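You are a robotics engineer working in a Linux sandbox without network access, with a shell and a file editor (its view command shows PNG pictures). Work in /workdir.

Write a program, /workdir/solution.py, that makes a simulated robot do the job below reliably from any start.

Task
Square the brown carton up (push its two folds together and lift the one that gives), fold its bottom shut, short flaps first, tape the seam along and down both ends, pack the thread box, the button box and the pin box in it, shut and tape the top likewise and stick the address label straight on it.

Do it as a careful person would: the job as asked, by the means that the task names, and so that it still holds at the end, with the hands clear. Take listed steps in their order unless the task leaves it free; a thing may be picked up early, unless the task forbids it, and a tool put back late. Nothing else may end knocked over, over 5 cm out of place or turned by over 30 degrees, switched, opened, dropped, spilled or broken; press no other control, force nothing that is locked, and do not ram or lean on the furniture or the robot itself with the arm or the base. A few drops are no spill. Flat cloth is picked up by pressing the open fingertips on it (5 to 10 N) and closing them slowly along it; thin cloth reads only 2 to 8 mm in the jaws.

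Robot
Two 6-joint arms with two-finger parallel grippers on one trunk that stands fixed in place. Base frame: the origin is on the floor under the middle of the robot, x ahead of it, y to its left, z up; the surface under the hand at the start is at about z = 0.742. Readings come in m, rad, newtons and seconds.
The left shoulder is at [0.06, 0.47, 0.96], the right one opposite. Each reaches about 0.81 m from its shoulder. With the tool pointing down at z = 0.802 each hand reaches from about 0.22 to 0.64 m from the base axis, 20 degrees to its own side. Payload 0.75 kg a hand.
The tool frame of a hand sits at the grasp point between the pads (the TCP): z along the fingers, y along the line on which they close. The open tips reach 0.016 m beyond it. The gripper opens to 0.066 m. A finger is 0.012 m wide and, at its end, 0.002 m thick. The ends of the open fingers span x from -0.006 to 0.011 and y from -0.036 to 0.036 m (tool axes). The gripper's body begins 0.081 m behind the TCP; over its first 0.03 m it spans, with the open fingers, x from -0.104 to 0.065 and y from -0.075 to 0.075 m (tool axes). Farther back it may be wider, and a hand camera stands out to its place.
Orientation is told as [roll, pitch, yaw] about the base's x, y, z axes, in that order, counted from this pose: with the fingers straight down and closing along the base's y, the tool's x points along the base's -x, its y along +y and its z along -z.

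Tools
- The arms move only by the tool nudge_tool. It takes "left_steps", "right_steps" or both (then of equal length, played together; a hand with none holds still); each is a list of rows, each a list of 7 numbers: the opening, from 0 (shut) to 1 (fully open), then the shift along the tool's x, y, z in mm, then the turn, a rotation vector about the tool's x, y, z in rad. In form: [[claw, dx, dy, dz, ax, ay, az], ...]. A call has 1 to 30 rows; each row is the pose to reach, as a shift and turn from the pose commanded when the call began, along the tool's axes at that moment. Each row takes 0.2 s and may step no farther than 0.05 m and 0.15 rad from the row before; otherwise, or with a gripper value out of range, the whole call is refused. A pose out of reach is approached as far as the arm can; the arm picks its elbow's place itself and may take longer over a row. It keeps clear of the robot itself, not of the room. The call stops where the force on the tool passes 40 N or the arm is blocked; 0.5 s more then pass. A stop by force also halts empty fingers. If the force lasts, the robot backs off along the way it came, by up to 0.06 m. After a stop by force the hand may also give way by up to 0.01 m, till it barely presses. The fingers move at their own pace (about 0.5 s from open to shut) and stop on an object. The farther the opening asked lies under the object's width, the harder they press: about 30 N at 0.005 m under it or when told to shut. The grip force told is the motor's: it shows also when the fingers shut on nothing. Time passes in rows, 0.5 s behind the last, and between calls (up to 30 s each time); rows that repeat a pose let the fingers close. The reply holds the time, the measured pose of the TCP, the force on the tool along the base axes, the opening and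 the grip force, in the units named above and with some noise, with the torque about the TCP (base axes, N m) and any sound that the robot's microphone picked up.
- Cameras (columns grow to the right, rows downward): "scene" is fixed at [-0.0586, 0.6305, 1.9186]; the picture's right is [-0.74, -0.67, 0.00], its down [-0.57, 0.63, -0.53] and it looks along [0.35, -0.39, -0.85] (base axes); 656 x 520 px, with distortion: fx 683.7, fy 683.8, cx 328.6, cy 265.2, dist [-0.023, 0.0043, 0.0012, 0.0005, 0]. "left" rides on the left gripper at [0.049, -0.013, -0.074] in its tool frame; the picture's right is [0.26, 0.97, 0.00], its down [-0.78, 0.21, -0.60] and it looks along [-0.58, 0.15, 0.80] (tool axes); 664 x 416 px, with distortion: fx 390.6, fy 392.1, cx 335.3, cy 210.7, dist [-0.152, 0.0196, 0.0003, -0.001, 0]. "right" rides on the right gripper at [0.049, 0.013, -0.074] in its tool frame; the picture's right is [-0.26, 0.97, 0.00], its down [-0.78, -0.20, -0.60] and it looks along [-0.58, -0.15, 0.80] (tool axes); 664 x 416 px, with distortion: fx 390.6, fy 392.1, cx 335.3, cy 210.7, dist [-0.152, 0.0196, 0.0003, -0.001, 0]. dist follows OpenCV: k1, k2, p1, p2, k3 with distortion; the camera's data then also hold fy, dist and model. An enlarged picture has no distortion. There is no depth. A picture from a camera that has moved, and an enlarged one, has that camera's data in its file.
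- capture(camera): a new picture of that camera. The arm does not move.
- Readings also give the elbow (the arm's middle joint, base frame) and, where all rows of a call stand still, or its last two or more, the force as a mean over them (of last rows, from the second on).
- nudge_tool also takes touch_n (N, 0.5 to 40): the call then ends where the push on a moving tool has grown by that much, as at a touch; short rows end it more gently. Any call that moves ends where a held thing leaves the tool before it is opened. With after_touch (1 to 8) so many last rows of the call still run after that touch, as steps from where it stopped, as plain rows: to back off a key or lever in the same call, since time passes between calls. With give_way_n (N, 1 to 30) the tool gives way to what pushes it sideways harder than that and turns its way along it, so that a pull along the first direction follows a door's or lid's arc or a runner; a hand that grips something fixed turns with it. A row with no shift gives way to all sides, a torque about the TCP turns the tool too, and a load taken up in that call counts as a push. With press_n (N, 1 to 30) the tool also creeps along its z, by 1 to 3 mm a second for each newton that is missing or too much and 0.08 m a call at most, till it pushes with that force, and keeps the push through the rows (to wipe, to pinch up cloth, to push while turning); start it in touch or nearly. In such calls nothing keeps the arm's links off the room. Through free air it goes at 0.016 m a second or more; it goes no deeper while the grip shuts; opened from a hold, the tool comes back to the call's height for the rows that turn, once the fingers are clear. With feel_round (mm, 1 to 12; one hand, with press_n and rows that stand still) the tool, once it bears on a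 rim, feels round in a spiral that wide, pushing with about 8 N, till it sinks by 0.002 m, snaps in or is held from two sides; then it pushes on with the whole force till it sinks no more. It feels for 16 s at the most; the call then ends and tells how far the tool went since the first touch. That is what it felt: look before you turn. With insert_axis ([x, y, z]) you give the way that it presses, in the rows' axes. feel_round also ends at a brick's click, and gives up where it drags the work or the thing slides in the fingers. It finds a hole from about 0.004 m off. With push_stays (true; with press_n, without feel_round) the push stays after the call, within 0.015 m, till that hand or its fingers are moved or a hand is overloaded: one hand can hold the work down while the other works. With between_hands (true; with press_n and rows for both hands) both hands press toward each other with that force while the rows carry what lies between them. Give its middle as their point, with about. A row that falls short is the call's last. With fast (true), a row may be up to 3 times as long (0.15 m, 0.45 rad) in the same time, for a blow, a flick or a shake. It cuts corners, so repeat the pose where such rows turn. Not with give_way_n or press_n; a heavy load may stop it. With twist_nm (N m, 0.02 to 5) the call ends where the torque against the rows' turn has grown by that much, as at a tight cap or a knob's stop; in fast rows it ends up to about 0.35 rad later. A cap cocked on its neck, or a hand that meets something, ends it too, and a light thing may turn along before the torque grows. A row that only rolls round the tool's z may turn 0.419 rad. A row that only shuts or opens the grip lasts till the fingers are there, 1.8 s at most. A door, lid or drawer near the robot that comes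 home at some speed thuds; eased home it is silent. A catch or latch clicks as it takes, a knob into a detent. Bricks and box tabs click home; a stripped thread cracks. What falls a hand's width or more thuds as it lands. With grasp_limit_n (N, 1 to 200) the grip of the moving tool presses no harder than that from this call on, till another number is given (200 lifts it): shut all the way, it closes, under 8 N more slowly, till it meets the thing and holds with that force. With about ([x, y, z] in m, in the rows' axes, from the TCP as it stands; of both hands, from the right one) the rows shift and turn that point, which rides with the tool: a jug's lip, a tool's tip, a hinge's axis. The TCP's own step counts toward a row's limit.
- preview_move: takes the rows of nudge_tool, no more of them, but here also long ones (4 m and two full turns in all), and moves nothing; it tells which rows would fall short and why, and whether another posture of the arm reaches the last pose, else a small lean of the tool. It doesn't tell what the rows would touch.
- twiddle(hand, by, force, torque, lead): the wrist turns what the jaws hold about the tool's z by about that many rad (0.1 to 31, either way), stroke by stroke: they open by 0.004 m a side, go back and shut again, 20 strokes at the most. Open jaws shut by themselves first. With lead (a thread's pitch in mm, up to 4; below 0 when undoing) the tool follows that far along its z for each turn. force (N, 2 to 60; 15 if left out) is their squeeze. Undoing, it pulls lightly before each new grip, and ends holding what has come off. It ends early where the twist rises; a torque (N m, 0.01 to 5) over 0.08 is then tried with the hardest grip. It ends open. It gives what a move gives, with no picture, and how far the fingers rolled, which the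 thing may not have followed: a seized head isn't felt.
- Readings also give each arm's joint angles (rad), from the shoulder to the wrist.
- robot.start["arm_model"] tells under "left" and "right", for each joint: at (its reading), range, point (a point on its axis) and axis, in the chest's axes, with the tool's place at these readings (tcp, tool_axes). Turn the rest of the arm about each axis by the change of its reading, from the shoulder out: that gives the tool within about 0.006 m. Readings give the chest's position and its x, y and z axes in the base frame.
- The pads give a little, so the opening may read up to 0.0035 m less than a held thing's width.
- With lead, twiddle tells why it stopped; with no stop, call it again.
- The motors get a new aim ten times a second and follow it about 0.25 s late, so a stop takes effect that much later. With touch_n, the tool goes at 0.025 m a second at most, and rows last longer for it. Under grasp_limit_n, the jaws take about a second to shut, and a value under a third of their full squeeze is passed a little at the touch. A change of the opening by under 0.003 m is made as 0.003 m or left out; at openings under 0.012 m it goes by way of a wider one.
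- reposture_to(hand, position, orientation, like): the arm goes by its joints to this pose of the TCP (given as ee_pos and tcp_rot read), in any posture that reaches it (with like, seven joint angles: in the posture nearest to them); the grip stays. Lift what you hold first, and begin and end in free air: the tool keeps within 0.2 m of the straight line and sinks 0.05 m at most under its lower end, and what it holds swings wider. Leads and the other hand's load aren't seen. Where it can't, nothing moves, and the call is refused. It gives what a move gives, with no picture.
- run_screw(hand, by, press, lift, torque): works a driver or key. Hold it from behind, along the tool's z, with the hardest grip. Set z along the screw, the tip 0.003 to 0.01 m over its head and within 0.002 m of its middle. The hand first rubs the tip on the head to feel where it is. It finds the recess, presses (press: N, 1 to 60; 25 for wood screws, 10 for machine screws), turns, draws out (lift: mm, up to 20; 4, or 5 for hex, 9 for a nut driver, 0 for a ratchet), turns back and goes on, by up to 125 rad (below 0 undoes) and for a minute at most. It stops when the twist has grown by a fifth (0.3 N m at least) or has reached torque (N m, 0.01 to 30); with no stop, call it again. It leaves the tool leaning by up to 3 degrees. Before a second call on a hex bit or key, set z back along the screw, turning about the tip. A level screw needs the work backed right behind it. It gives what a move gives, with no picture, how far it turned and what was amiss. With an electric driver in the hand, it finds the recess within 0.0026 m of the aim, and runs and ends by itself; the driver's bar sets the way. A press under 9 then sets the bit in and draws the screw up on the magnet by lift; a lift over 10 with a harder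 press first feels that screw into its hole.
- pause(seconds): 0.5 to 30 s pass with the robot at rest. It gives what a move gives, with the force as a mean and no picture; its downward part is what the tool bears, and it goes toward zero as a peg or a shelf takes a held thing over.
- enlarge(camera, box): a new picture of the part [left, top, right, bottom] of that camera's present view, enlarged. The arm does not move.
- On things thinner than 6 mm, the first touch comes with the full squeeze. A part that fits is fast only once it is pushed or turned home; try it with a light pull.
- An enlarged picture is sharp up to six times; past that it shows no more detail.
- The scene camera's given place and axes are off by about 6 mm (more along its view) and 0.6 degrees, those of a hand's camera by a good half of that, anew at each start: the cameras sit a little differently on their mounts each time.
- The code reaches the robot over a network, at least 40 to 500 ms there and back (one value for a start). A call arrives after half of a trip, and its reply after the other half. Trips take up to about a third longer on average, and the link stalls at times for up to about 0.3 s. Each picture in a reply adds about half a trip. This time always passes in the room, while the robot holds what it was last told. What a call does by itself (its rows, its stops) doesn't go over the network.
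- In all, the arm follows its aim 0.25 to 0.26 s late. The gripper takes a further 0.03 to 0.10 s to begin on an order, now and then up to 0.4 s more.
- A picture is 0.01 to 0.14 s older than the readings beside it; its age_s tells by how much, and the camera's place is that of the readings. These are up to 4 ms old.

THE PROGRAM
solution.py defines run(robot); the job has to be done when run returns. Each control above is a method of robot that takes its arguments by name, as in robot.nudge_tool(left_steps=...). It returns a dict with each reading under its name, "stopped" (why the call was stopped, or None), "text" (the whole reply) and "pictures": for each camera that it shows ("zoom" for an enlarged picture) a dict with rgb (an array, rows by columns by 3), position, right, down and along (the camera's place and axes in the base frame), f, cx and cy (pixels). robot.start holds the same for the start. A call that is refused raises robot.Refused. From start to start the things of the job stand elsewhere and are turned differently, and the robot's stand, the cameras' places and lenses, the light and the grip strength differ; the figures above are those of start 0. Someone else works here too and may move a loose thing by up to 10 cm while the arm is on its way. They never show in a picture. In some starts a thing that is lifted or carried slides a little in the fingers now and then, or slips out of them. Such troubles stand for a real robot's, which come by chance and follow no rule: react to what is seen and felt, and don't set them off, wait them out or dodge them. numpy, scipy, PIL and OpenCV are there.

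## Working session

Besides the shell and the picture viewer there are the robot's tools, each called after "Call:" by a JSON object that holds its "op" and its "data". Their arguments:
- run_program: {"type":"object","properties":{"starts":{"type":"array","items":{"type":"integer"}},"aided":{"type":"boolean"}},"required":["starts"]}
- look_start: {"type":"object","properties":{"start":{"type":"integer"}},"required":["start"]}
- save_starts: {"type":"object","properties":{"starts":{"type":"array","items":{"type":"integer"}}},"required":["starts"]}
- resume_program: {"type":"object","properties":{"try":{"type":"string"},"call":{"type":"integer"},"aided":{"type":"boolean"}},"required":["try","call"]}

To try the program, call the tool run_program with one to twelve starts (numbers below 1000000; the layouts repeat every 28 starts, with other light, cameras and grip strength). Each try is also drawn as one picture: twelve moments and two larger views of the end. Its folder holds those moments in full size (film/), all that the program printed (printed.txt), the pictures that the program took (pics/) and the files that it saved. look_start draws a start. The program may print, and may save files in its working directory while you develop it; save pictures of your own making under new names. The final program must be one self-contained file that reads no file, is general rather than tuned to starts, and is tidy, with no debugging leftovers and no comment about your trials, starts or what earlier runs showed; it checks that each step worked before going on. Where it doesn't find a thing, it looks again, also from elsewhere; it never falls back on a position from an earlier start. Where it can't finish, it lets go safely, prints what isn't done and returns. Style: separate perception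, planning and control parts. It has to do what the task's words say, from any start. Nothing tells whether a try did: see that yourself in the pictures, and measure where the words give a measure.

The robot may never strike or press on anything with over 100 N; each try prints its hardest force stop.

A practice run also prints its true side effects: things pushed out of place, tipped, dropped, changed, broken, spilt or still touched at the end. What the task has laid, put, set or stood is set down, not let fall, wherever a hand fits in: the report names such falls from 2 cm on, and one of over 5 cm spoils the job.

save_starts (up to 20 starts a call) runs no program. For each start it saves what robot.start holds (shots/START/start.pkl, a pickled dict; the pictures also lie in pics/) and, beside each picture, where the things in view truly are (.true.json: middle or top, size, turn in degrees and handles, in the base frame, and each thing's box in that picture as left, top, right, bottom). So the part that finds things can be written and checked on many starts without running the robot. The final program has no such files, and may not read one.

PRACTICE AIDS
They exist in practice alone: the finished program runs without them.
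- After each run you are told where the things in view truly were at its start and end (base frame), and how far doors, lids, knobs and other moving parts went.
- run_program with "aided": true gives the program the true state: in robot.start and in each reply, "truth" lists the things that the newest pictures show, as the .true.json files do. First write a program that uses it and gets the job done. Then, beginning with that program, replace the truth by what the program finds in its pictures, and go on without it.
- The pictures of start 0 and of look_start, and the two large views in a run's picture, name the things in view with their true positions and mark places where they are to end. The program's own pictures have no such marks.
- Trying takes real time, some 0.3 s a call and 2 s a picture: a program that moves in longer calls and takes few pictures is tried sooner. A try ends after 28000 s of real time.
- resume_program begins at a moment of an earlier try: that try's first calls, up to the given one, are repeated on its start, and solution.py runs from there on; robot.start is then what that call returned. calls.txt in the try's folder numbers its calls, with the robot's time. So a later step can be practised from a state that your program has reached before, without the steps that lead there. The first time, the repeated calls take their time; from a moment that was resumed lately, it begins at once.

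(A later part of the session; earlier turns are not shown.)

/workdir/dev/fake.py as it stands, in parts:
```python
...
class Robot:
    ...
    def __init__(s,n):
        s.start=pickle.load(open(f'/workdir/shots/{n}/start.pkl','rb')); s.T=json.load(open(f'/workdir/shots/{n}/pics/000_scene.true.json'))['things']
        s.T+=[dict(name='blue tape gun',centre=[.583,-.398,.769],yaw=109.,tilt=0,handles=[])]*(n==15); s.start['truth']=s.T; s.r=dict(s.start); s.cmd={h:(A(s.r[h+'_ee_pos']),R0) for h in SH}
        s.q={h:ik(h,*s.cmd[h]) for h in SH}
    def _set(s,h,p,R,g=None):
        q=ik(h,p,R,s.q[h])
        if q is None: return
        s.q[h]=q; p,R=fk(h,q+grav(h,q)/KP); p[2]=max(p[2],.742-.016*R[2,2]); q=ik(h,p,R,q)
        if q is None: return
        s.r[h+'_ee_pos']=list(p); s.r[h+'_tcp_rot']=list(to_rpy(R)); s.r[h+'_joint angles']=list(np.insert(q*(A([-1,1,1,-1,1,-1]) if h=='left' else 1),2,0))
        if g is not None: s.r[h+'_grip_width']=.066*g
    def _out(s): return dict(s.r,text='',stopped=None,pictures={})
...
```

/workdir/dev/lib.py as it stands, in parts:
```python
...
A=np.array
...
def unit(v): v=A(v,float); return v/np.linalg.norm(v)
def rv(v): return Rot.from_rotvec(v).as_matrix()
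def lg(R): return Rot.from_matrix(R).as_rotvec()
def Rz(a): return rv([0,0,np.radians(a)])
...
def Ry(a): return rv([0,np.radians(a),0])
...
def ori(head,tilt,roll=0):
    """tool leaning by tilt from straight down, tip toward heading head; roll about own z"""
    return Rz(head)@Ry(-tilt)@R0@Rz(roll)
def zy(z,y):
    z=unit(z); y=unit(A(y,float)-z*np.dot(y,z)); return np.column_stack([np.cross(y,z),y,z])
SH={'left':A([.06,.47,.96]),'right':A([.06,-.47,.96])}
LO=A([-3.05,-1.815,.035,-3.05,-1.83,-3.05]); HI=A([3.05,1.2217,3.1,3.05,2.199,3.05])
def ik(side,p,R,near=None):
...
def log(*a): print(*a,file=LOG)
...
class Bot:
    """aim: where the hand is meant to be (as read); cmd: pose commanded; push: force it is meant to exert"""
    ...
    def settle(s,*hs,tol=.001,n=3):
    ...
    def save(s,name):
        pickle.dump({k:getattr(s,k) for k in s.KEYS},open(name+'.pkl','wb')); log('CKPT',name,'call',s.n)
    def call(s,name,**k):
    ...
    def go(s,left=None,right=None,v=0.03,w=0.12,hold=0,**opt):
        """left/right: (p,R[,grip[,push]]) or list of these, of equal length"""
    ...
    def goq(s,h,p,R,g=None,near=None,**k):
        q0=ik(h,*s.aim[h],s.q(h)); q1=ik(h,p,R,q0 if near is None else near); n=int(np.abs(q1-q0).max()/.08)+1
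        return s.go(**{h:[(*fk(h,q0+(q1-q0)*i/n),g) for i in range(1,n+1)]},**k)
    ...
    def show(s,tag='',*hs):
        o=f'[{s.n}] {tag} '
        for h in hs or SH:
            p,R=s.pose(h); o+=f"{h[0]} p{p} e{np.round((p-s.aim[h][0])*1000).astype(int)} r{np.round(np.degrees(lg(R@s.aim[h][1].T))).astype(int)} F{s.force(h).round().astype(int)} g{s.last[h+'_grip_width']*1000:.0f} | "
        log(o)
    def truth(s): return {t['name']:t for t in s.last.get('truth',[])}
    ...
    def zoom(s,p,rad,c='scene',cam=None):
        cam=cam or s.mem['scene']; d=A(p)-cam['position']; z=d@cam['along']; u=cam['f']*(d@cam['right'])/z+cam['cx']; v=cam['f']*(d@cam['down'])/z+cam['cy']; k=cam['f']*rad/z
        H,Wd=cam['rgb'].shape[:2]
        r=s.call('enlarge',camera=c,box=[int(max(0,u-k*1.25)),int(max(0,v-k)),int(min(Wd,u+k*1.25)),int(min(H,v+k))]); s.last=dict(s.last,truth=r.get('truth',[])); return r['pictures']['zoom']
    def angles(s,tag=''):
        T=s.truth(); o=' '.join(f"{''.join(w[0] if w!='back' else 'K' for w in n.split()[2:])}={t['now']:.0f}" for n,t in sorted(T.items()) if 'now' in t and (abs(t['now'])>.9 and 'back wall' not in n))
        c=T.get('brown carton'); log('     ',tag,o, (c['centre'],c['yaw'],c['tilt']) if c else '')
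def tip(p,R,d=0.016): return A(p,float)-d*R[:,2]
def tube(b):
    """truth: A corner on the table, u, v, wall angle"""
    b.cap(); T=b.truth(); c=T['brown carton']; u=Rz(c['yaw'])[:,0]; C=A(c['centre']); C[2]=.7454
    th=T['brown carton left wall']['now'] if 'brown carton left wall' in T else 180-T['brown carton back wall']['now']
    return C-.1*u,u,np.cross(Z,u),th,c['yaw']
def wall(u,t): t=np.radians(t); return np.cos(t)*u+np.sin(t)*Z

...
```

View /workdir/view/a.png

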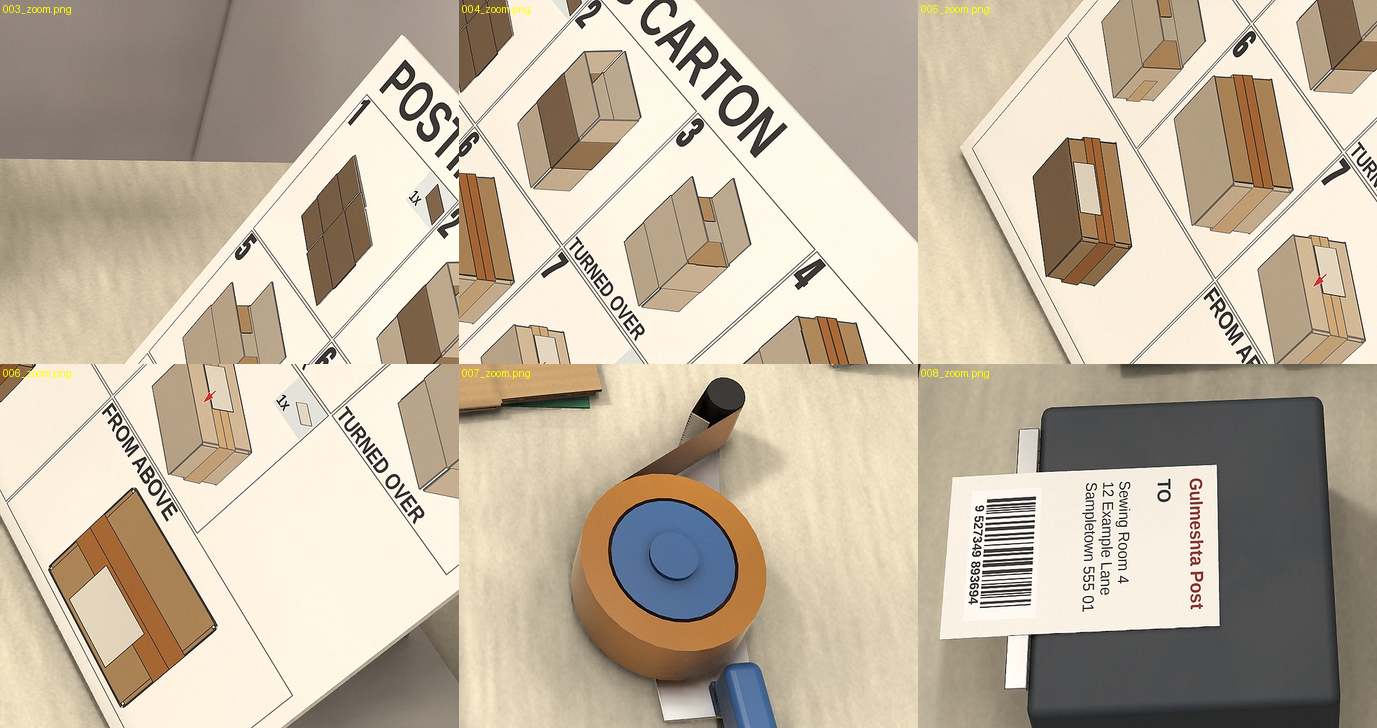

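View /workdir/view/b.png

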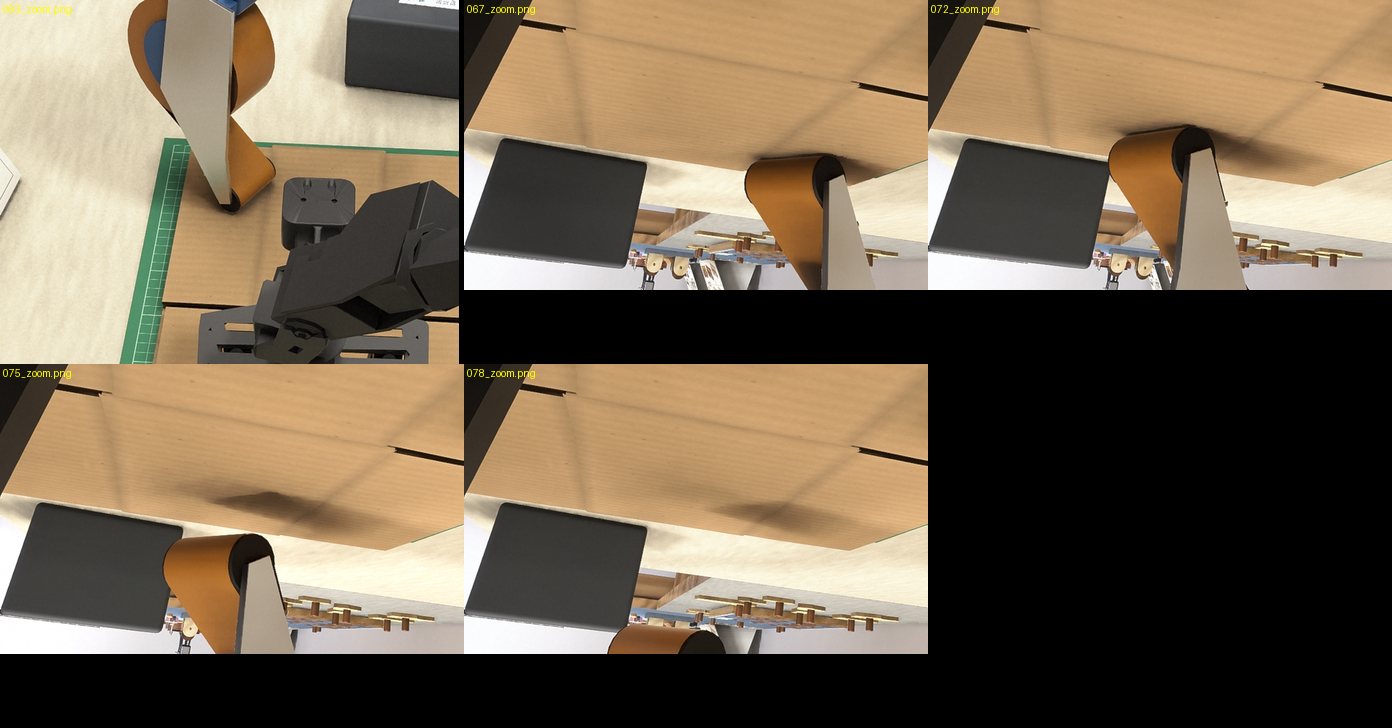

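```bash
cd /workdir && cat >> dev/lib.py <<'EOF'

def margin(side,path,near=None):
    """worst joint margin and least |wrist pitch| along poses"""
    q=near; m=9; s=9
    for p,R,*_ in path:
        q=ik(side,p,R,q)
        if q is None: return -9,0,None
        m=min(m,(q-LO).min(),(HI-q).min()); s=min(s,abs(q[4]))
    return round(m,2),round(s,2),q
def lerp(a,b,n):
    d=lg(a[1].T@b[1]); return [(a[0]+(b[0]-a[0])*k/n,a[1]@rv(d*k/n)) for k in range(1,n+1)]
EOF
tail -12 runs/021_start15/log.txt | cut -c1-250; cd /tmp/fake && python3 -c "
import sys; sys.path.insert(0,'/workdir/dev')
from lib import *
for side in SH:
  for s in (1,-1):
    R=zy(X,s*Z); p=A([.415,.06,.885]); R2=Rz(55)@Ry(90)@R; p2=A([.47,.08,.93])
    path=[(p-.1*X,R),(p,R),(p+.06*Z,R)]+lerp((p+.06*Z,R),(p2,R2),12)
    print(side,s,ik(side,*path[0]),margin(side,path))
"
```

```text
       lw=117 rw=117 ([0.463, 0.071, 0.794], -92.0, 30)
[107] 102 15 l p[0.4708 0.1925 0.8102] e[-2 -4  0] r[ 0  0 -1] F[3 0 2] g0 | r p[ 0.4649 -0.0273  0.8951] e[-3  4 -1] r[ 0 -1  1] F[-1 -1  4] g0 | 
       lw=106 rw=106 ([0.463, 0.081, 0.769], -91.0, 15)
[109] 96 4 l p[0.4758 0.1999 0.781 ] e[ 3 -3  9] r[0 1 2] F[-13   5  22] g0 | r p[ 0.4672 -0.0181  0.8963] e[-1  1  0] r[ 0 -1  0] F[-9 -8  3] g0 | 
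       lw=96 rw=96 ([0.463, 0.081, 0.744], -91.0, 0)
[111] 90 0 l p[0.482  0.1987 0.7779] e[ 9 -4 20] r[-1  2  3] F[-17   8  32] g0 | r p[ 0.4652 -0.0226  0.8951] e[-3  1 -1] r[0 0 0] F[ 2  2 -5] g0 | 
       lw=94 rw=94 ([0.463, 0.08, 0.744], -91.0, 0)
[113] 80 0 l p[0.4812 0.1969 0.7751] e[ 9 -6 16] r[-1  0  2] F[-3  2 10] g0 | r p[ 0.466  -0.0458  0.8943] e[-2  2  0] r[0 0 1] F[11  9 -4] g0 | 
       lw=85 rw=85 ([0.463, 0.08, 0.744], -91.0, 0)
      released lw=83 rw=83 ([0.463, 0.08, 0.744], -91.0, 0)
      10s lw=83 rw=83 ([0.463, 0.08, 0.744], -91.0, 0)
CKPT rest call 115
left 1 [-1.4374  0.7603  1.8037  1.6827  1.4981 -0.9972] (np.float64(0.36), np.float64(1.16), array([-0.7604,  0.8625,  0.6413,  0.    ,  1.6378, -0.1495]))
left -1 [-1.4374  0.7603  1.8037  1.6827  1.4981  2.1444] (np.float64(0.05), np.float64(1.16), array([-0.7604,  0.8625,  0.6413,  0.    ,  1.6378,  2.9921]))
right 1 [ 1.4674  1.0423  1.1506  1.5104 -1.4868  0.6246] (-9, 0, None)
right -1 [ 1.4674  1.0423  1.1506 -1.6312  1.4868  0.6246] (-9, 0, None)
```

```bash
cd /workdir && cat > solution.py <<'EOF'
import sys; sys.path.insert(0,'/workdir/dev')
from lib import *
def run(robot):
    b=Bot(robot,'/workdir/runs/021_start15/rest.pkl')
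    def st(tag,z=True):
        b.zoom(A([.44,.07,.86]),.2); b.show(tag); b.angles()
    b.go(left=(b.aim['left'][0]+[0,.02,.16],None),right=(b.aim['right'][0]+[0,-.08,.08],None))
    a,u,v,th,yaw=tube(b); roof=a+.1*u+.14*wall(u,th); log(a,u,th,roof)
    R=zy(v,Z); G=tip(roof-.033*v,R)
    b.goq('left',G-.11*v+.06*Z,R,.5); b.go(left=(G-.11*v,R)); b.settle('left'); st('pre')
    b.go(left=(G,R),v=.02); st('in'); b.go(left=(G,R,0),hold=3); st('grip')
    b.go(left=(G+.07*Z,R),v=.02); st('lift')
    u2=Rz(-35)[:,0]; v2=np.cross(Z,u2); R2=zy(-Z,v2); C=A([.43,.05,.742]); G2=tip(C+.069*v2+.151*Z,R2)
    P=lerp((G+.07*Z,R),(G2+.03*Z,R2),2); b.go(left=(P[0][0]+.02*Z,P[0][1])); st('half'); b.go(left=P[1]); b.settle('left'); st('turned')
    b.go(left=(G2,R2),v=.01); st('down'); b.save('held')
    b.go(left=(G2,R2,.4),hold=3); b.go(left=(G2+.12*Z,R2)); st('released'); b.save('stand')
    for t in b.truth().values(): log({k:v for k,v in t.items() if k in('name','centre','yaw','tilt','now','pivot','axis','top')})
EOF
python3 dev/fake.py 15 | tail -3
```

```text
Traceback (most recent call last):
  File "/workdir/dev/fake.py", line 34, in <module>
    runpy.run_path('/workdir/solution.py')['run'](Robot(int(sys.argv[1]) if len(sys.argv)>1 else 15)); print('dry run ok')
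    ~~~~~~~~~~~~~~~~~~~~~~~~~~~~~~~~~~~~~~~~~~~~~^^^^^^^^^^^^^^^^^^^^^^^^^^^^^^^^^^^^^^^^^^^^^^^^^^^^
  File "/workdir/solution.py", line 10, in run
    b.goq('left',G-.11*v+.06*Z,R,.5); b.go(left=(G-.11*v,R)); b.settle('left'); st('pre')
    ~~~~~^^^^^^^^^^^^^^^^^^^^^^^^^^^
  File "/workdir/dev/lib.py", line 135, in goq
    return s.go(**{h:[(*fk(h,q0+(q1-q0)*i/n),g) for i in range(1,n+1)]},**k)
           ~~~~^^^^^^^^^^^^^^^^^^^^^^^^^^^^^^^^^^^^^^^^^^^^^^^^^^^^^^^^^^^^^
  File "/workdir/dev/lib.py", line 104, in go
    if q2 is None or (q2<LO).any() or (q2>HI).any(): raise RuntimeError(f'{h} unreachable row {i}/{len(path[h])} {p} {q2}')
                                                     ^^^^^^^^^^^^^^^^^^^^^^^^^^^^^^^^^^^^^^^^^^^^^^^^^^^^^^^^^^^^^^^^^^^^^^
RuntimeError: left unreachable row 30/32 [ 0.3244 -0.0522  0.8057] [-1.4495  1.2376  0.9853  1.5419  1.4924 -0.6291]
```

Call:
{"op": "resume_program", "data": {"try": "021_start15", "call": 115, "aided": true}}

```text
start 15: the program crashed; ended at 130 s after 24 calls; force stops 0; side effects: none; picture: runs/027_start15/film.png
truly, at the start (base frame, m): brown carton middle [0.463, 0.07, 0.744], turned -90.0 degrees; thread box middle [0.415, 0.301, 0.757], turned -29.0 degrees; brown carton inside top [0.421, 0.07, 0.815], turned -90.0 degrees; button box middle [0.637, 0.262, 0.756], turned -46.0 degrees; pin box middle [0.379, 0.451, 0.753], turned -121.0 degrees; address label middle [0.354, -0.325, 0.815], turned -98.0 degrees; brown carton back bottom flap middle [0.378, -0.07, 0.753], turned to 0.0 degrees (shut 90.0, open 0.0); brown carton left bottom flap middle [0.383, 0.1, 0.75], turned to 0.0 degrees (shut 90.0, open 0.0); brown carton front bottom flap middle [0.379,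 0.07, 0.744], turned to 0.0 degrees (shut 90.0, open 0.0); brown carton back wall middle [0.462, -0.07, 0.753], turned to 178.0 degrees (shut 90.0, open 0.0); brown carton left wall middle [0.463, 0.1, 0.75], turned to 2.0 degrees (shut 90.0, open 0.0); brown carton left top flap middle [0.543, 0.099, 0.75], turned to 0.0 degrees (shut 90.0, open 0.0); brown carton back top flap middle [0.546, -0.071, 0.753], turned to 0.0 degrees (shut 90.0, open 0.0); brown carton front top flap middle [0.547, 0.069, 0.744], turned to 0.0 degrees (shut 90.0, open 0.0); label feeder middle [0.386, -0.329, 0.777], turned -98.0 degrees
truly, at the end (base frame, m): brown carton middle [0.383, -0.001, 0.861], turned -34.0 degrees; thread box middle [0.412, 0.308, 0.757], turned -27.0 degrees; button box middle [0.637, 0.262, 0.756], turned -46.0 degrees; pin box middle [0.379, 0.451, 0.753], turned -121.0 degrees; brown carton back bottom flap middle [0.499, 0.084, 0.945], turned to 0.1 degrees (shut 90.0, open 0.0); brown carton back wall middle [0.499, 0.084, 0.861], turned to 110.7 degrees (shut 90.0, open 0.0); brown carton left bottom flap middle [0.357, 0.098, 0.941], turned to 0.0 degrees (shut 90.0, open 0.0); brown carton left wall middle [0.357, 0.098, 0.861], turned to 69.3 degrees (shut 90.0, open 0.0); brown carton right bottom flap middle [0.526, -0.015, 0.941], turned to -0.1 degrees (shut 90.0, open 0.0); brown carton front bottom flap middle [0.383, -0.001, 0.945], turned to 0.0 degrees (shut 90.0, open 0.0); brown carton right wall middle [0.526, -0.015, 0.861], turned to 69.3 degrees (shut 90.0, open 0.0); brown carton back top flap middle [0.499, 0.084, 0.777], turned to 0.1 degrees (shut 90.0, open 0.0); brown carton left top flap middle [0.357, 0.098, 0.781], turned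 to 0.0 degrees (shut 90.0, open 0.0); brown carton right top flap middle [0.526, -0.015, 0.781], turned to -0.0 degrees (shut 90.0, open 0.0); brown carton front top flap middle [0.384, 0.0, 0.777], turned to 1.2 degrees (shut 90.0, open 0.0); label feeder middle [0.386, -0.329, 0.777], turned -98.0 degrees
truly, parts that move: brown carton back bottom flap turns from 90 (shut) to 0 (open) degrees: 0 at the start, 0 to 0.1 on the way, 0.1 at the end; brown carton left bottom flap turns from 90 (shut) to 0 (open) degrees: 0 at the start, 0 to 0 on the way, 0 at the end; brown carton front bottom flap turns from 90 (shut) to 0 (open) degrees: 0 at the start, 0 to 0.1 on the way, 0 at the end; brown carton back wall turns from 90 (shut) to 0 (open) degrees: 178 at the start, 45 to 178 on the way, 110.7 at the end; brown carton left wall turns from 90 (shut) to 0 (open) degrees: 2 at the start, 2 to 135 on the way, 69.3 at the end; brown carton left top flap turns from 90 (shut) to 0 (open) degrees: 0 at the start, 0 to 0 on the way, 0 at the end; brown carton back top flap turns from 90 (shut) to 0 (open) degrees: 0 at the start, 0 to 0.1 on the way, 0.1 at the end; brown carton front top flap turns from 90 (shut) to 0 (open) degrees: 0 at the start, 0 to 4.3 on the way, 1.2 at the end
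Traceback (most recent call last):
  File "solution.py", line 16, in run
    b.go(left=(G2,R2,.4),hold=3); b.go(left=(G2+.12*Z,R2)); st('released'); b.save('stand')
                                  ~~~~^^^^^^^^^^^^^^^^^^^^
  File "/workdir/dev/lib.py", line 104, in go
    if q2 is None or (q2<LO).any() or (q2>HI).any(): raise RuntimeError(f'{h} unreachable row {i}/{len(path[h])} {p} {q2}')
                                                     ^^^^^^^^^^^^^^^^^^^^^^^^^^^^^^^^^^^^^^^^^^^^^^^^^^^^^^^^^^^^^^^^^^^^^^
RuntimeError: left unreachable row 3/4 [0.4696 0.1065 1.029 ] None
```

```bash
cd /workdir && dev/L | head -24; dev/V 4 0.55 zoom
```

```text
/workdir/runs/027_start15
[0.4647 0.18   0.7454] [-0.0175 -0.9998 -0.    ] 82.9 [0.4627 0.0627 0.8843]
[123] pre l p[0.3032 0.0655 0.8841] e[-1  0  0] r[0 0 0] F[ 0  2 -7] g33 | r p[ 0.4639 -0.1866  0.9749] e[-4  1  0] r[0 0 0] F[ 6  2 -2] g0 | 
       lw=64 rw=64 ([0.46, 0.08, 0.744], -89.0, 0)
[125] in l p[0.4126 0.0633 0.886 ] e[-1  0  2] r[0 0 0] F[-4  8  5] g33 | r p[ 0.4638 -0.1866  0.9752] e[-4  1  0] r[0 0 0] F[ 6  4 -2] g0 | 
       lw=64 rw=64 ([0.46, 0.08, 0.744], -89.0, 0)
[127] grip l p[0.4124 0.0624 0.8854] e[-1 -1  1] r[0 0 0] F[-2  4  3] g2 | r p[ 0.4636 -0.1866  0.9754] e[-4  1  1] r[0 0 0] F[ 5  3 -2] g0 | 
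       lw=73 rw=73 ([0.458, 0.059, 0.746], -88.0, 1)
[129] lift l p[0.4121 0.0654 0.9538] e[-2  2 -1] r[0 0 1] F[  4 -10  -8] g2 | r p[ 0.4635 -0.1866  0.9755] e[-4  1  1] r[0 0 0] F[ 5  3 -3] g0 | 
       lw=76 rw=76 ([0.458, 0.057, 0.814], -87.0, 0)
[131] half l p[0.4391 0.0826 0.9696] e[-3 -2  3] r[ 0  0 -1] F[-3  8 -1] g2 | r p[ 0.4635 -0.1867  0.9758] e[-4  1  1] r[0 0 0] F[ 5  2 -2] g0 | 
       ftf=4 lw=76 rw=76 ([0.397, 0.029, 0.835], -61.0, 44)
[136] turned l p[0.4697 0.1054 0.9365] e[ 0 -1 -3] r[0 0 0] F[ 12 -11  -3] g2 | r p[ 0.4633 -0.1871  0.9762] e[-5  1  1] r[0 0 0] F[ 5  2 -1] g0 | 
       ftf=1 lw=76 rw=76 ([0.39, -0.01, 0.877], -34.0, 88)
[138] down l p[0.47   0.106  0.9157] e[ 0 -1  7] r[-1  0  1] F[ 7 -7 12] g2 | r p[ 0.4633 -0.1871  0.9763] e[-5  1  2] r[0 0 0] F[ 4  2 -1] g0 | 
       ftf=1 lw=69 rw=69 ([0.383, -0.001, 0.861], -33.0, 90)
CKPT held call 138
```

View /workdir/view/a.png

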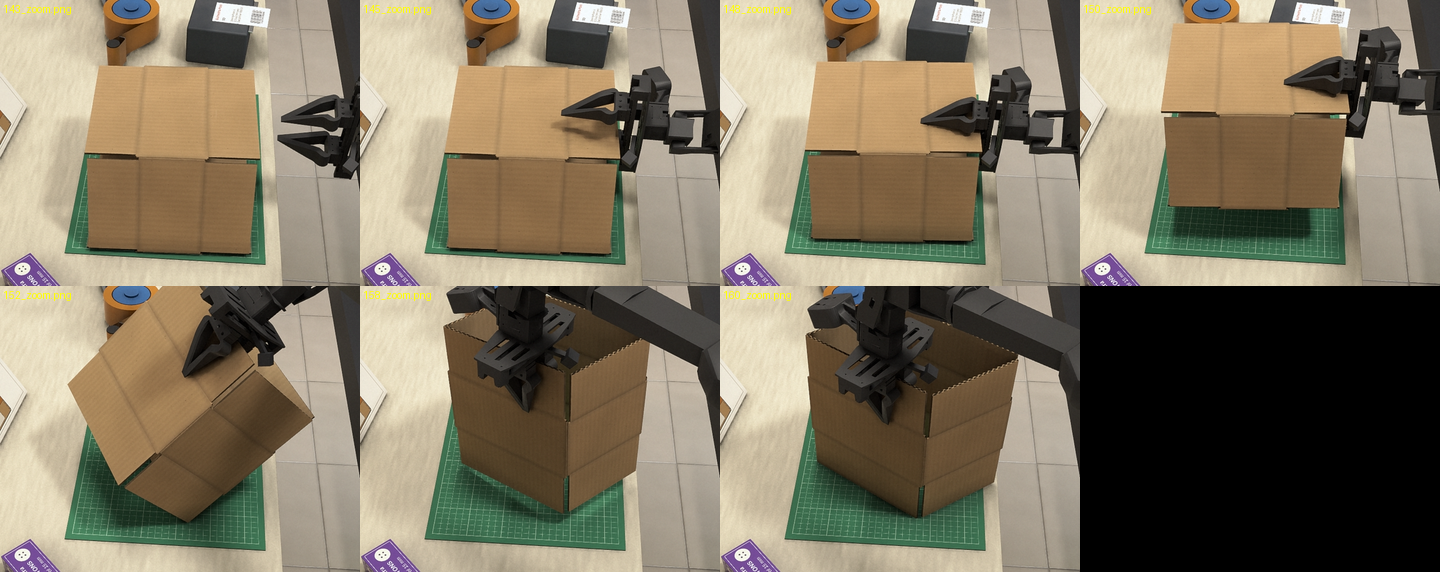

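```bash
cd /workdir && ls runs/027_start15/film; sed -n '114,126p' runs/027_start15/calls.txt | cut -c1-150; python3 - <<'EOF'
import pickle,numpy as np
f=open('/workdir/runs/027_start15/trace.pkl','rb')
for i in range(6):
    n,k,c,r=pickle.load(f); print(n,len(k.get('left_steps',[])),r['left_ee_pos'],r['left_tcp_rot'],r['left_elbow'],r['left_contact_force'])
EOF
```

```text
00_64s.png
01_70s.png
02_77s.png
03_82s.png
04_88s.png
05_102s.png
06_102s.png
07_104s.png
08_112s.png
09_118s.png
10_125s.png
11_130s.png
114 91.3 s nudge_tool
115 101.9 s pause
116 103.7 s nudge_tool
117 103.8 s capture
118 107.8 s nudge_tool
119 111.6 s nudge_tool
120 112.6 s nudge_tool
121 113.3 s nudge_tool
122 114.2 s nudge_tool
123 114.2 s enlarge
124 116.0 s nudge_tool
125 116.1 s enlarge
126 117.8 s nudge_tool
116 6 [0.472, 0.2405, 0.9217] [-0.771, 0.011, -0.004] [0.2219, 0.435, 1.217] [0.6, 0.0, -7.2]
118 17 [0.3484, 0.2602, 0.8327] [0.489, 0.309, -0.647] [0.1861, 0.3241, 1.197] [1.2, -0.6, 2.2]
119 16 [0.3022, 0.0652, 0.9443] [1.591, 0.009, -1.595] [0.0829, 0.2548, 1.1761] [0.1, -1.4, 3.0]
120 2 [0.3049, 0.0629, 0.8865] [1.592, 0.007, -1.6] [0.0882, 0.2229, 1.1391] [-1.6, 7.9, 4.9]
121 1 [0.3048, 0.0652, 0.883] [1.576, 0.004, -1.595] [0.0881, 0.224, 1.1389] [1.6, -7.5, -8.1]
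122 1 [0.3032, 0.0655, 0.8841] [1.57, 0.002, -1.589] [0.0869, 0.2241, 1.1399] [0.3, 1.5, -6.8]
```

View /workdir/runs/027_start15/film.png

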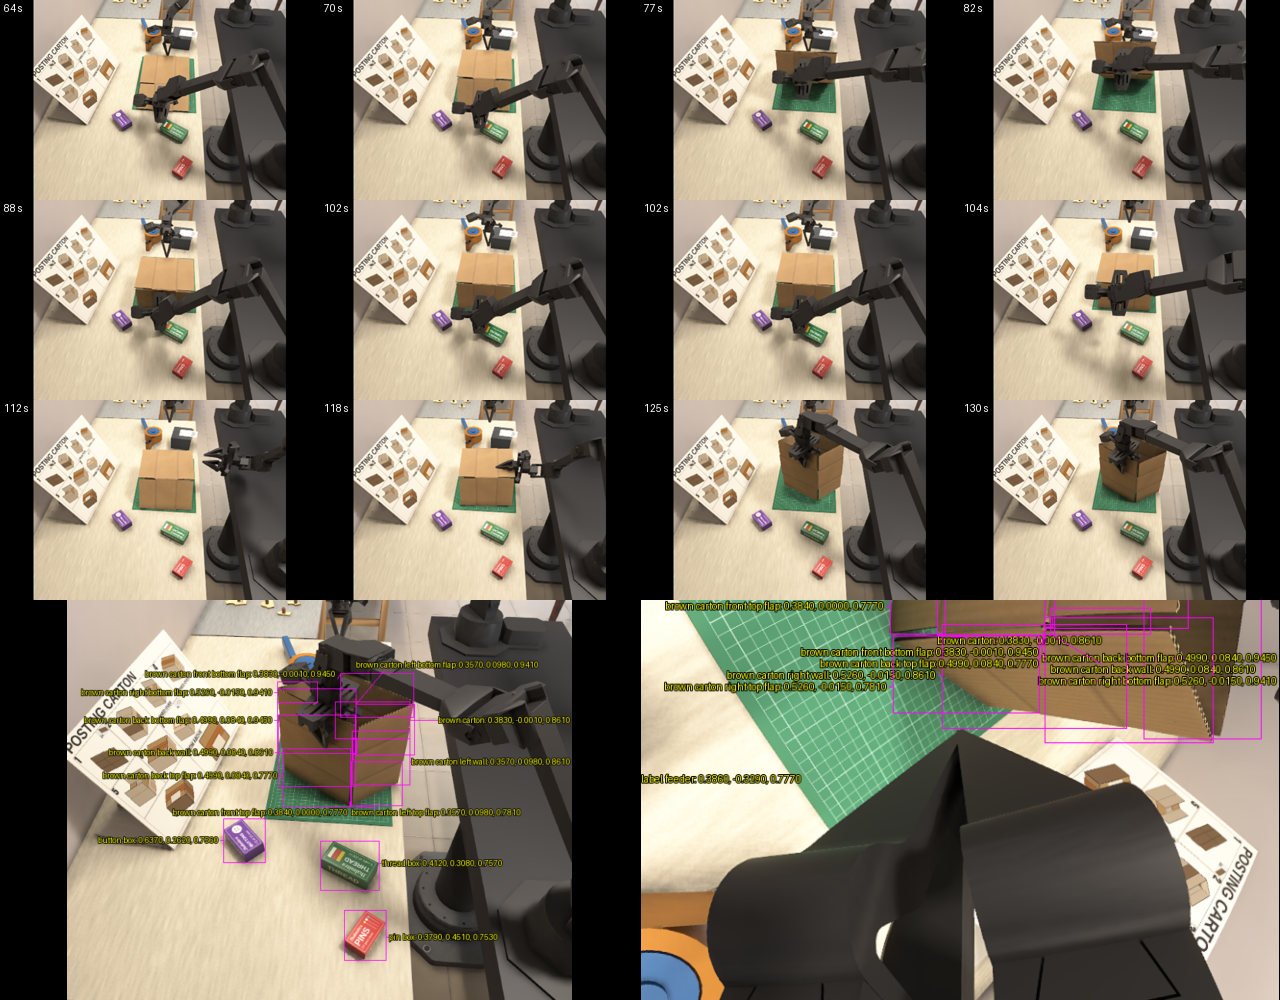

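```bash
cd /workdir
cat > solution.py <<'EOF'
import sys; sys.path.insert(0,'/workdir/dev')
from lib import *
def run(robot):
    b=Bot(robot,'/workdir/runs/021_start15/rest.pkl')
    def st(tag):
        b.zoom(A([.44,.05,.88]),.19); b.show(tag); b.angles()
    b.go(left=(b.aim['left'][0]+[0,.04,.16],None),right=(b.aim['right'][0]+[0,-.1,.1],None))
    a,u,v,th,yaw=tube(b); w=wall(u,th)
    R=zy(v,np.cross(w,v)); R=R if R[2,0]<0 else R@Rz(180); G=tip(a+.085*w-.033*v,R); log(G,R)
    b.go(left=(G-.11*v+.12*Z+.1*Y,R,.5)); b.go(left=(G-.11*v,R)); b.settle('left'); st('pre')
    b.go(left=(G,R),v=.02); b.go(left=(G,R,0),hold=3); st('grip')
    b.go(left=(G+.07*Z,R),v=.02); st('lift')
    R2=Ry(90)@zy(X,Y); C=A([.43,.04,.742]); G2=tip(C+.015*X+.099*Y+.151*Z,R2)
    P=lerp((G+.07*Z,R),(G2+.03*Z,R2),2); b.go(left=(P[0][0]+.03*Z,P[0][1])); b.go(left=P[1]); b.settle('left'); st('turned')
    b.go(left=(G2+.004*Z,R2),v=.01); st('down'); b.save('held')
    b.go(left=(None,None,.4),hold=3); b.go(left=(G2+.11*Z,R2)); st('released'); b.save('stand')
    T=b.truth(); H={h:A(T[f'brown carton {h} bottom flap']['pivot']) for h in SH}; log(H,[T[f'brown carton {h} bottom flap']['axis'] for h in SH])
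    N={h:unit(np.cross(T[f'brown carton {h} bottom flap']['axis'],Z)) for h in SH}; N={'left':N['left']*-np.sign(N['left'][1]),'right':N['right']*np.sign(N['right'][1])}
    def at(h,ang,r,tilt,off=.003):
        n=N[h]; R=ori(np.degrees(np.arctan2(n[1],n[0])),tilt,0); t=np.radians(ang)
        return tip(H[h]+r*(np.sin(t)*n+np.cos(t)*Z)+off*(-np.cos(t)*n+np.sin(t)*Z),R),R,.5
    def both(*a,**k): b.go(left=at('left',*a),right=at('right',*a),**k)
    both(-20,.11,45); both(-20,.055,45); b.settle('left','right'); st('ready'); b.save('ready')
    for a,r,t in ((0,.05,45),(20,.05,45),(45,.05,45)): both(a,r,t,v=.01)
    st('45'); both(0,.06,45); st('back')
    for a,r,t in ((45,.05,45),(70,.045,35),(90,.04,25)): both(a,r,t,v=.01)
    st('90'); both(20,.07,35); st('back')
    for a,r,t in ((70,.045,30),(90,.04,20),(110,.035,15),(130,.035,15)): both(a,r,t,v=.01)
    st('130'); both(45,.07,25); st('back'); b.save('short')
EOF
python3 dev/fake.py 15 | tail -3; sed -i "s/^        s.T+=\[dict(name='blue tape gun'/        s.T+=[dict(name='blue tape gun'/" dev/fake.py
```

```text
Traceback (most recent call last):
  File "/workdir/dev/fake.py", line 34, in <module>
    runpy.run_path('/workdir/solution.py')['run'](Robot(int(sys.argv[1]) if len(sys.argv)>1 else 15)); print('dry run ok')
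    ~~~~~~~~~~~~~~~~~~~~~~~~~~~~~~~~~~~~~~~~~~~~~^^^^^^^^^^^^^^^^^^^^^^^^^^^^^^^^^^^^^^^^^^^^^^^^^^^^
  File "/workdir/solution.py", line 16, in run
    b.go(left=(None,None,.4),hold=3); b.go(left=(G2+.11*Z,R2)); st('released'); b.save('stand')
                                      ~~~~^^^^^^^^^^^^^^^^^^^^
  File "/workdir/dev/lib.py", line 104, in go
    if q2 is None or (q2<LO).any() or (q2>HI).any(): raise RuntimeError(f'{h} unreachable row {i}/{len(path[h])} {p} {q2}')
                                                     ^^^^^^^^^^^^^^^^^^^^^^^^^^^^^^^^^^^^^^^^^^^^^^^^^^^^^^^^^^^^^^^^^^^^^^
RuntimeError: left unreachable row 0/4 [0.445  0.139  0.9395] [-0.7101  0.5641  1.1476  3.1416 -1.4299 -3.8517]
```

```bash
cd /workdir && python3 - <<'EOF'
s=open('dev/fake.py').read()
s=s.replace("runpy.run_path(","""_i=Bot.__init__
def _init(s,robot,state=None):
    _i(s,robot,state)
    if state:
        for h in SH: robot.cmd[h]=s.cmd[h]; robot.q[h]=ik(h,*s.aim[h]); robot._set(h,*s.cmd[h],s.grip[h])
        s.last=robot._out()
        fn=os.path.join(os.path.dirname(state),os.path.basename(state)[:-4]+'.truth')
        if os.path.exists(fn): robot.r['truth']=pickle.load(open(fn,'rb'))
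Bot.__init__=_init
runpy.run_path(""")
open('dev/fake.py','w').write(s)
s=open('dev/lib.py').read()
s=s.replace("log('CKPT',name,'call',s.n)","log('CKPT',name,'call',s.n); pickle.dump(s.last.get('truth',[]),open(name+'.truth','wb'))")
open('dev/lib.py','w').write(s)
EOF
python3 dev/fake.py 15 2>&1 | tail -3
```

```text
    T=b.truth(); H={h:A(T[f'brown carton {h} bottom flap']['pivot']) for h in SH}; log(H,[T[f'brown carton {h} bottom flap']['axis'] for h in SH])
                        ~^^^^^^^^^^^^^^^^^^^^^^^^^^^^^^^^^
KeyError: 'brown carton right bottom flap'
```

Call:
{"op": "resume_program", "data": {"try": "021_start15", "call": 115, "aided": true}}

```text
start 15: the program crashed; ended at 115 s after 11 calls; force stops 0; side effects: none; picture: runs/028_start15/film.png
truly, at the start (base frame, m): brown carton middle [0.463, 0.07, 0.744], turned -90.0 degrees; thread box middle [0.415, 0.301, 0.757], turned -29.0 degrees; brown carton inside top [0.421, 0.07, 0.815], turned -90.0 degrees; button box middle [0.637, 0.262, 0.756], turned -46.0 degrees; pin box middle [0.379, 0.451, 0.753], turned -121.0 degrees; address label middle [0.354, -0.325, 0.815], turned -98.0 degrees; brown carton back bottom flap middle [0.378, -0.07, 0.753], turned to 0.0 degrees (shut 90.0, open 0.0); brown carton left bottom flap middle [0.383, 0.1, 0.75], turned to 0.0 degrees (shut 90.0, open 0.0); brown carton front bottom flap middle [0.379, 0.07, 0.744], turned to 0.0 degrees (shut 90.0, open 0.0); brown carton back wall middle [0.462, -0.07, 0.753], turned to 178.0 degrees (shut 90.0, open 0.0); brown carton left wall middle [0.463, 0.1, 0.75], turned to 2.0 degrees (shut 90.0, open 0.0); brown carton left top flap middle [0.543, 0.099, 0.75], turned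 to 0.0 degrees (shut 90.0, open 0.0); brown carton back top flap middle [0.546, -0.071, 0.753], turned to 0.0 degrees (shut 90.0, open 0.0); brown carton front top flap middle [0.547, 0.069, 0.744], turned to 0.0 degrees (shut 90.0, open 0.0); label feeder middle [0.386, -0.329, 0.777], turned -98.0 degrees
truly, at the end (base frame, m): brown carton middle [0.472, 0.077, 0.744], turned -92.0 degrees; thread box middle [0.413, 0.309, 0.757], turned -27.0 degrees; button box middle [0.637, 0.262, 0.756], turned -46.0 degrees; pin box middle [0.379, 0.451, 0.753], turned -121.0 degrees; address label middle [0.354, -0.325, 0.815], turned -98.0 degrees; brown carton back bottom flap middle [0.387, 0.037, 0.88], turned to 0.1 degrees (shut 90.0, open 0.0); brown carton left bottom flap middle [0.396, 0.159, 0.813], turned to 0.8 degrees (shut 90.0, open 0.0); brown carton back wall middle [0.47, 0.033, 0.88], turned to 108.2 degrees (shut 90.0, open 0.0); brown carton left wall middle [0.476, 0.156, 0.813], turned to 71.8 degrees (shut 90.0, open 0.0); brown carton left top flap middle [0.556, 0.153, 0.813], turned to 0.0 degrees (shut 90.0, open 0.0); brown carton back top flap middle [0.554, 0.029, 0.88], turned to 0.1 degrees (shut 90.0, open 0.0); brown carton front bottom flap middle [0.389, 0.08, 0.744], turned to 0.0 degrees (shut 90.0, open 0.0); brown carton right wall middle [0.467, -0.047, 0.812], turned to 71.8 degrees (shut 90.0, open 0.0); brown carton right top flap middle [0.547, -0.05, 0.811], turned to -0.0 degrees (shut 90.0, open 0.0); brown carton front top flap middle [0.556, 0.073, 0.744], turned to 0.1 degrees (shut 90.0, open 0.0); label feeder middle [0.386, -0.329, 0.777], turned -98.0 degrees
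truly, parts that move: brown carton back bottom flap turns from 90 (shut) to 0 (open) degrees: 0 at the start, 0 to 0.1 on the way, 0.1 at the end; brown carton left bottom flap turns from 90 (shut) to 0 (open) degrees: 0 at the start, 0 to 0.8 on the way, 0.8 at the end; brown carton front bottom flap turns from 90 (shut) to 0 (open) degrees: 0 at the start, 0 to 0 on the way, 0 at the end; brown carton back wall turns from 90 (shut) to 0 (open) degrees: 178 at the start, 97.1 to 178 on the way, 108.2 at the end; brown carton left wall turns from 90 (shut) to 0 (open) degrees: 2 at the start, 2 to 82.9 on the way, 71.8 at the end; brown carton left top flap turns from 90 (shut) to 0 (open) degrees: 0 at the start, 0 to 0 on the way, 0 at the end; brown carton back top flap turns from 90 (shut) to 0 (open) degrees: 0 at the start, 0 to 0.1 on the way, 0.1 at the end; brown carton front top flap turns from 90 (shut) to 0 (open) degrees: 0 at the start, 0 to 0.1 on the way, 0.1 at the end
Traceback (most recent call last):
  File "solution.py", line 14, in run
    P=lerp((G+.07*Z,R),(G2+.03*Z,R2),2); b.go(left=(P[0][0]+.03*Z,P[0][1])); b.go(left=P[1]); b.settle('left'); st('turned')
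                                                                             ~~~~^^^^^^^^^^^
  File "/workdir/dev/lib.py", line 104, in go
    if q2 is None or (q2<LO).any() or (q2>HI).any(): raise RuntimeError(f'{h} unreachable row {i}/{len(path[h])} {p} {q2}')
                                                     ^^^^^^^^^^^^^^^^^^^^^^^^^^^^^^^^^^^^^^^^^^^^^^^^^^^^^^^^^^^^^^^^^^^^^^
RuntimeError: left unreachable row 5/7 [0.4429 0.1412 0.9405] [-0.741   0.4918  1.2704 -3.0589 -1.3012  2.3896]
```

```bash
cd /workdir && dev/L 230; dev/V 4 0.55 zoom
```

```text
/workdir/runs/028_start15
[0.4156 0.1703 0.8297] [[ 0.0022  0.0173  0.9998]
 [ 0.1236  0.9922 -0.0175]
 [-0.9923  0.1236  0.    ]]
   ! 119 ["left hand out of reach, approached as far as the arm can: row 5 (row 5: the arm would meet the robot's body; short by 0.011 m and "]
[120] pre l p[0.3067 0.1959 0.8582] e[0 0 0] r[ 1 -1  0] F[0 5 5] g33 | r p[ 0.4654 -0.2064  0.9964] e[-2  1  2] r[0 0 0] F[ 5  2 -3] g0 | 
       lw=83 rw=83 ([0.463, 0.08, 0.744], -91.0, 0)
   ! 121 ["left hand out of reach, approached as far as the arm can: row 1 (row 1: the arm would meet the robot's body; short by 0.022 m and "]
   ! 122 ["left hand out of reach, approached as far as the arm can: row 1 (row 1: the arm would meet the robot's body; short by 0.031 m and "]
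[123] grip l p[0.3084 0.195  0.8563] e[0 0 0] r[ 0 -1  0] F[-1  3  4] g0 | r p[ 0.4655 -0.2065  0.9969] e[-2  1  2] r[0 0 0] F[ 4  2 -3] g0 | 
       lw=83 rw=83 ([0.463, 0.08, 0.744], -91.0, 0)
[125] lift l p[0.415  0.1701 0.8982] e[-1  0 -2] r[ 0 -1  0] F[ 0  2 -7] g0 | r p[ 0.4657 -0.2064  0.9974] e[-2  1  3] r[0 0 0] F[ 3  2 -3] g0 | 
       lw=72 rw=72 ([0.472, 0.077, 0.744], -92.0, 0)
```

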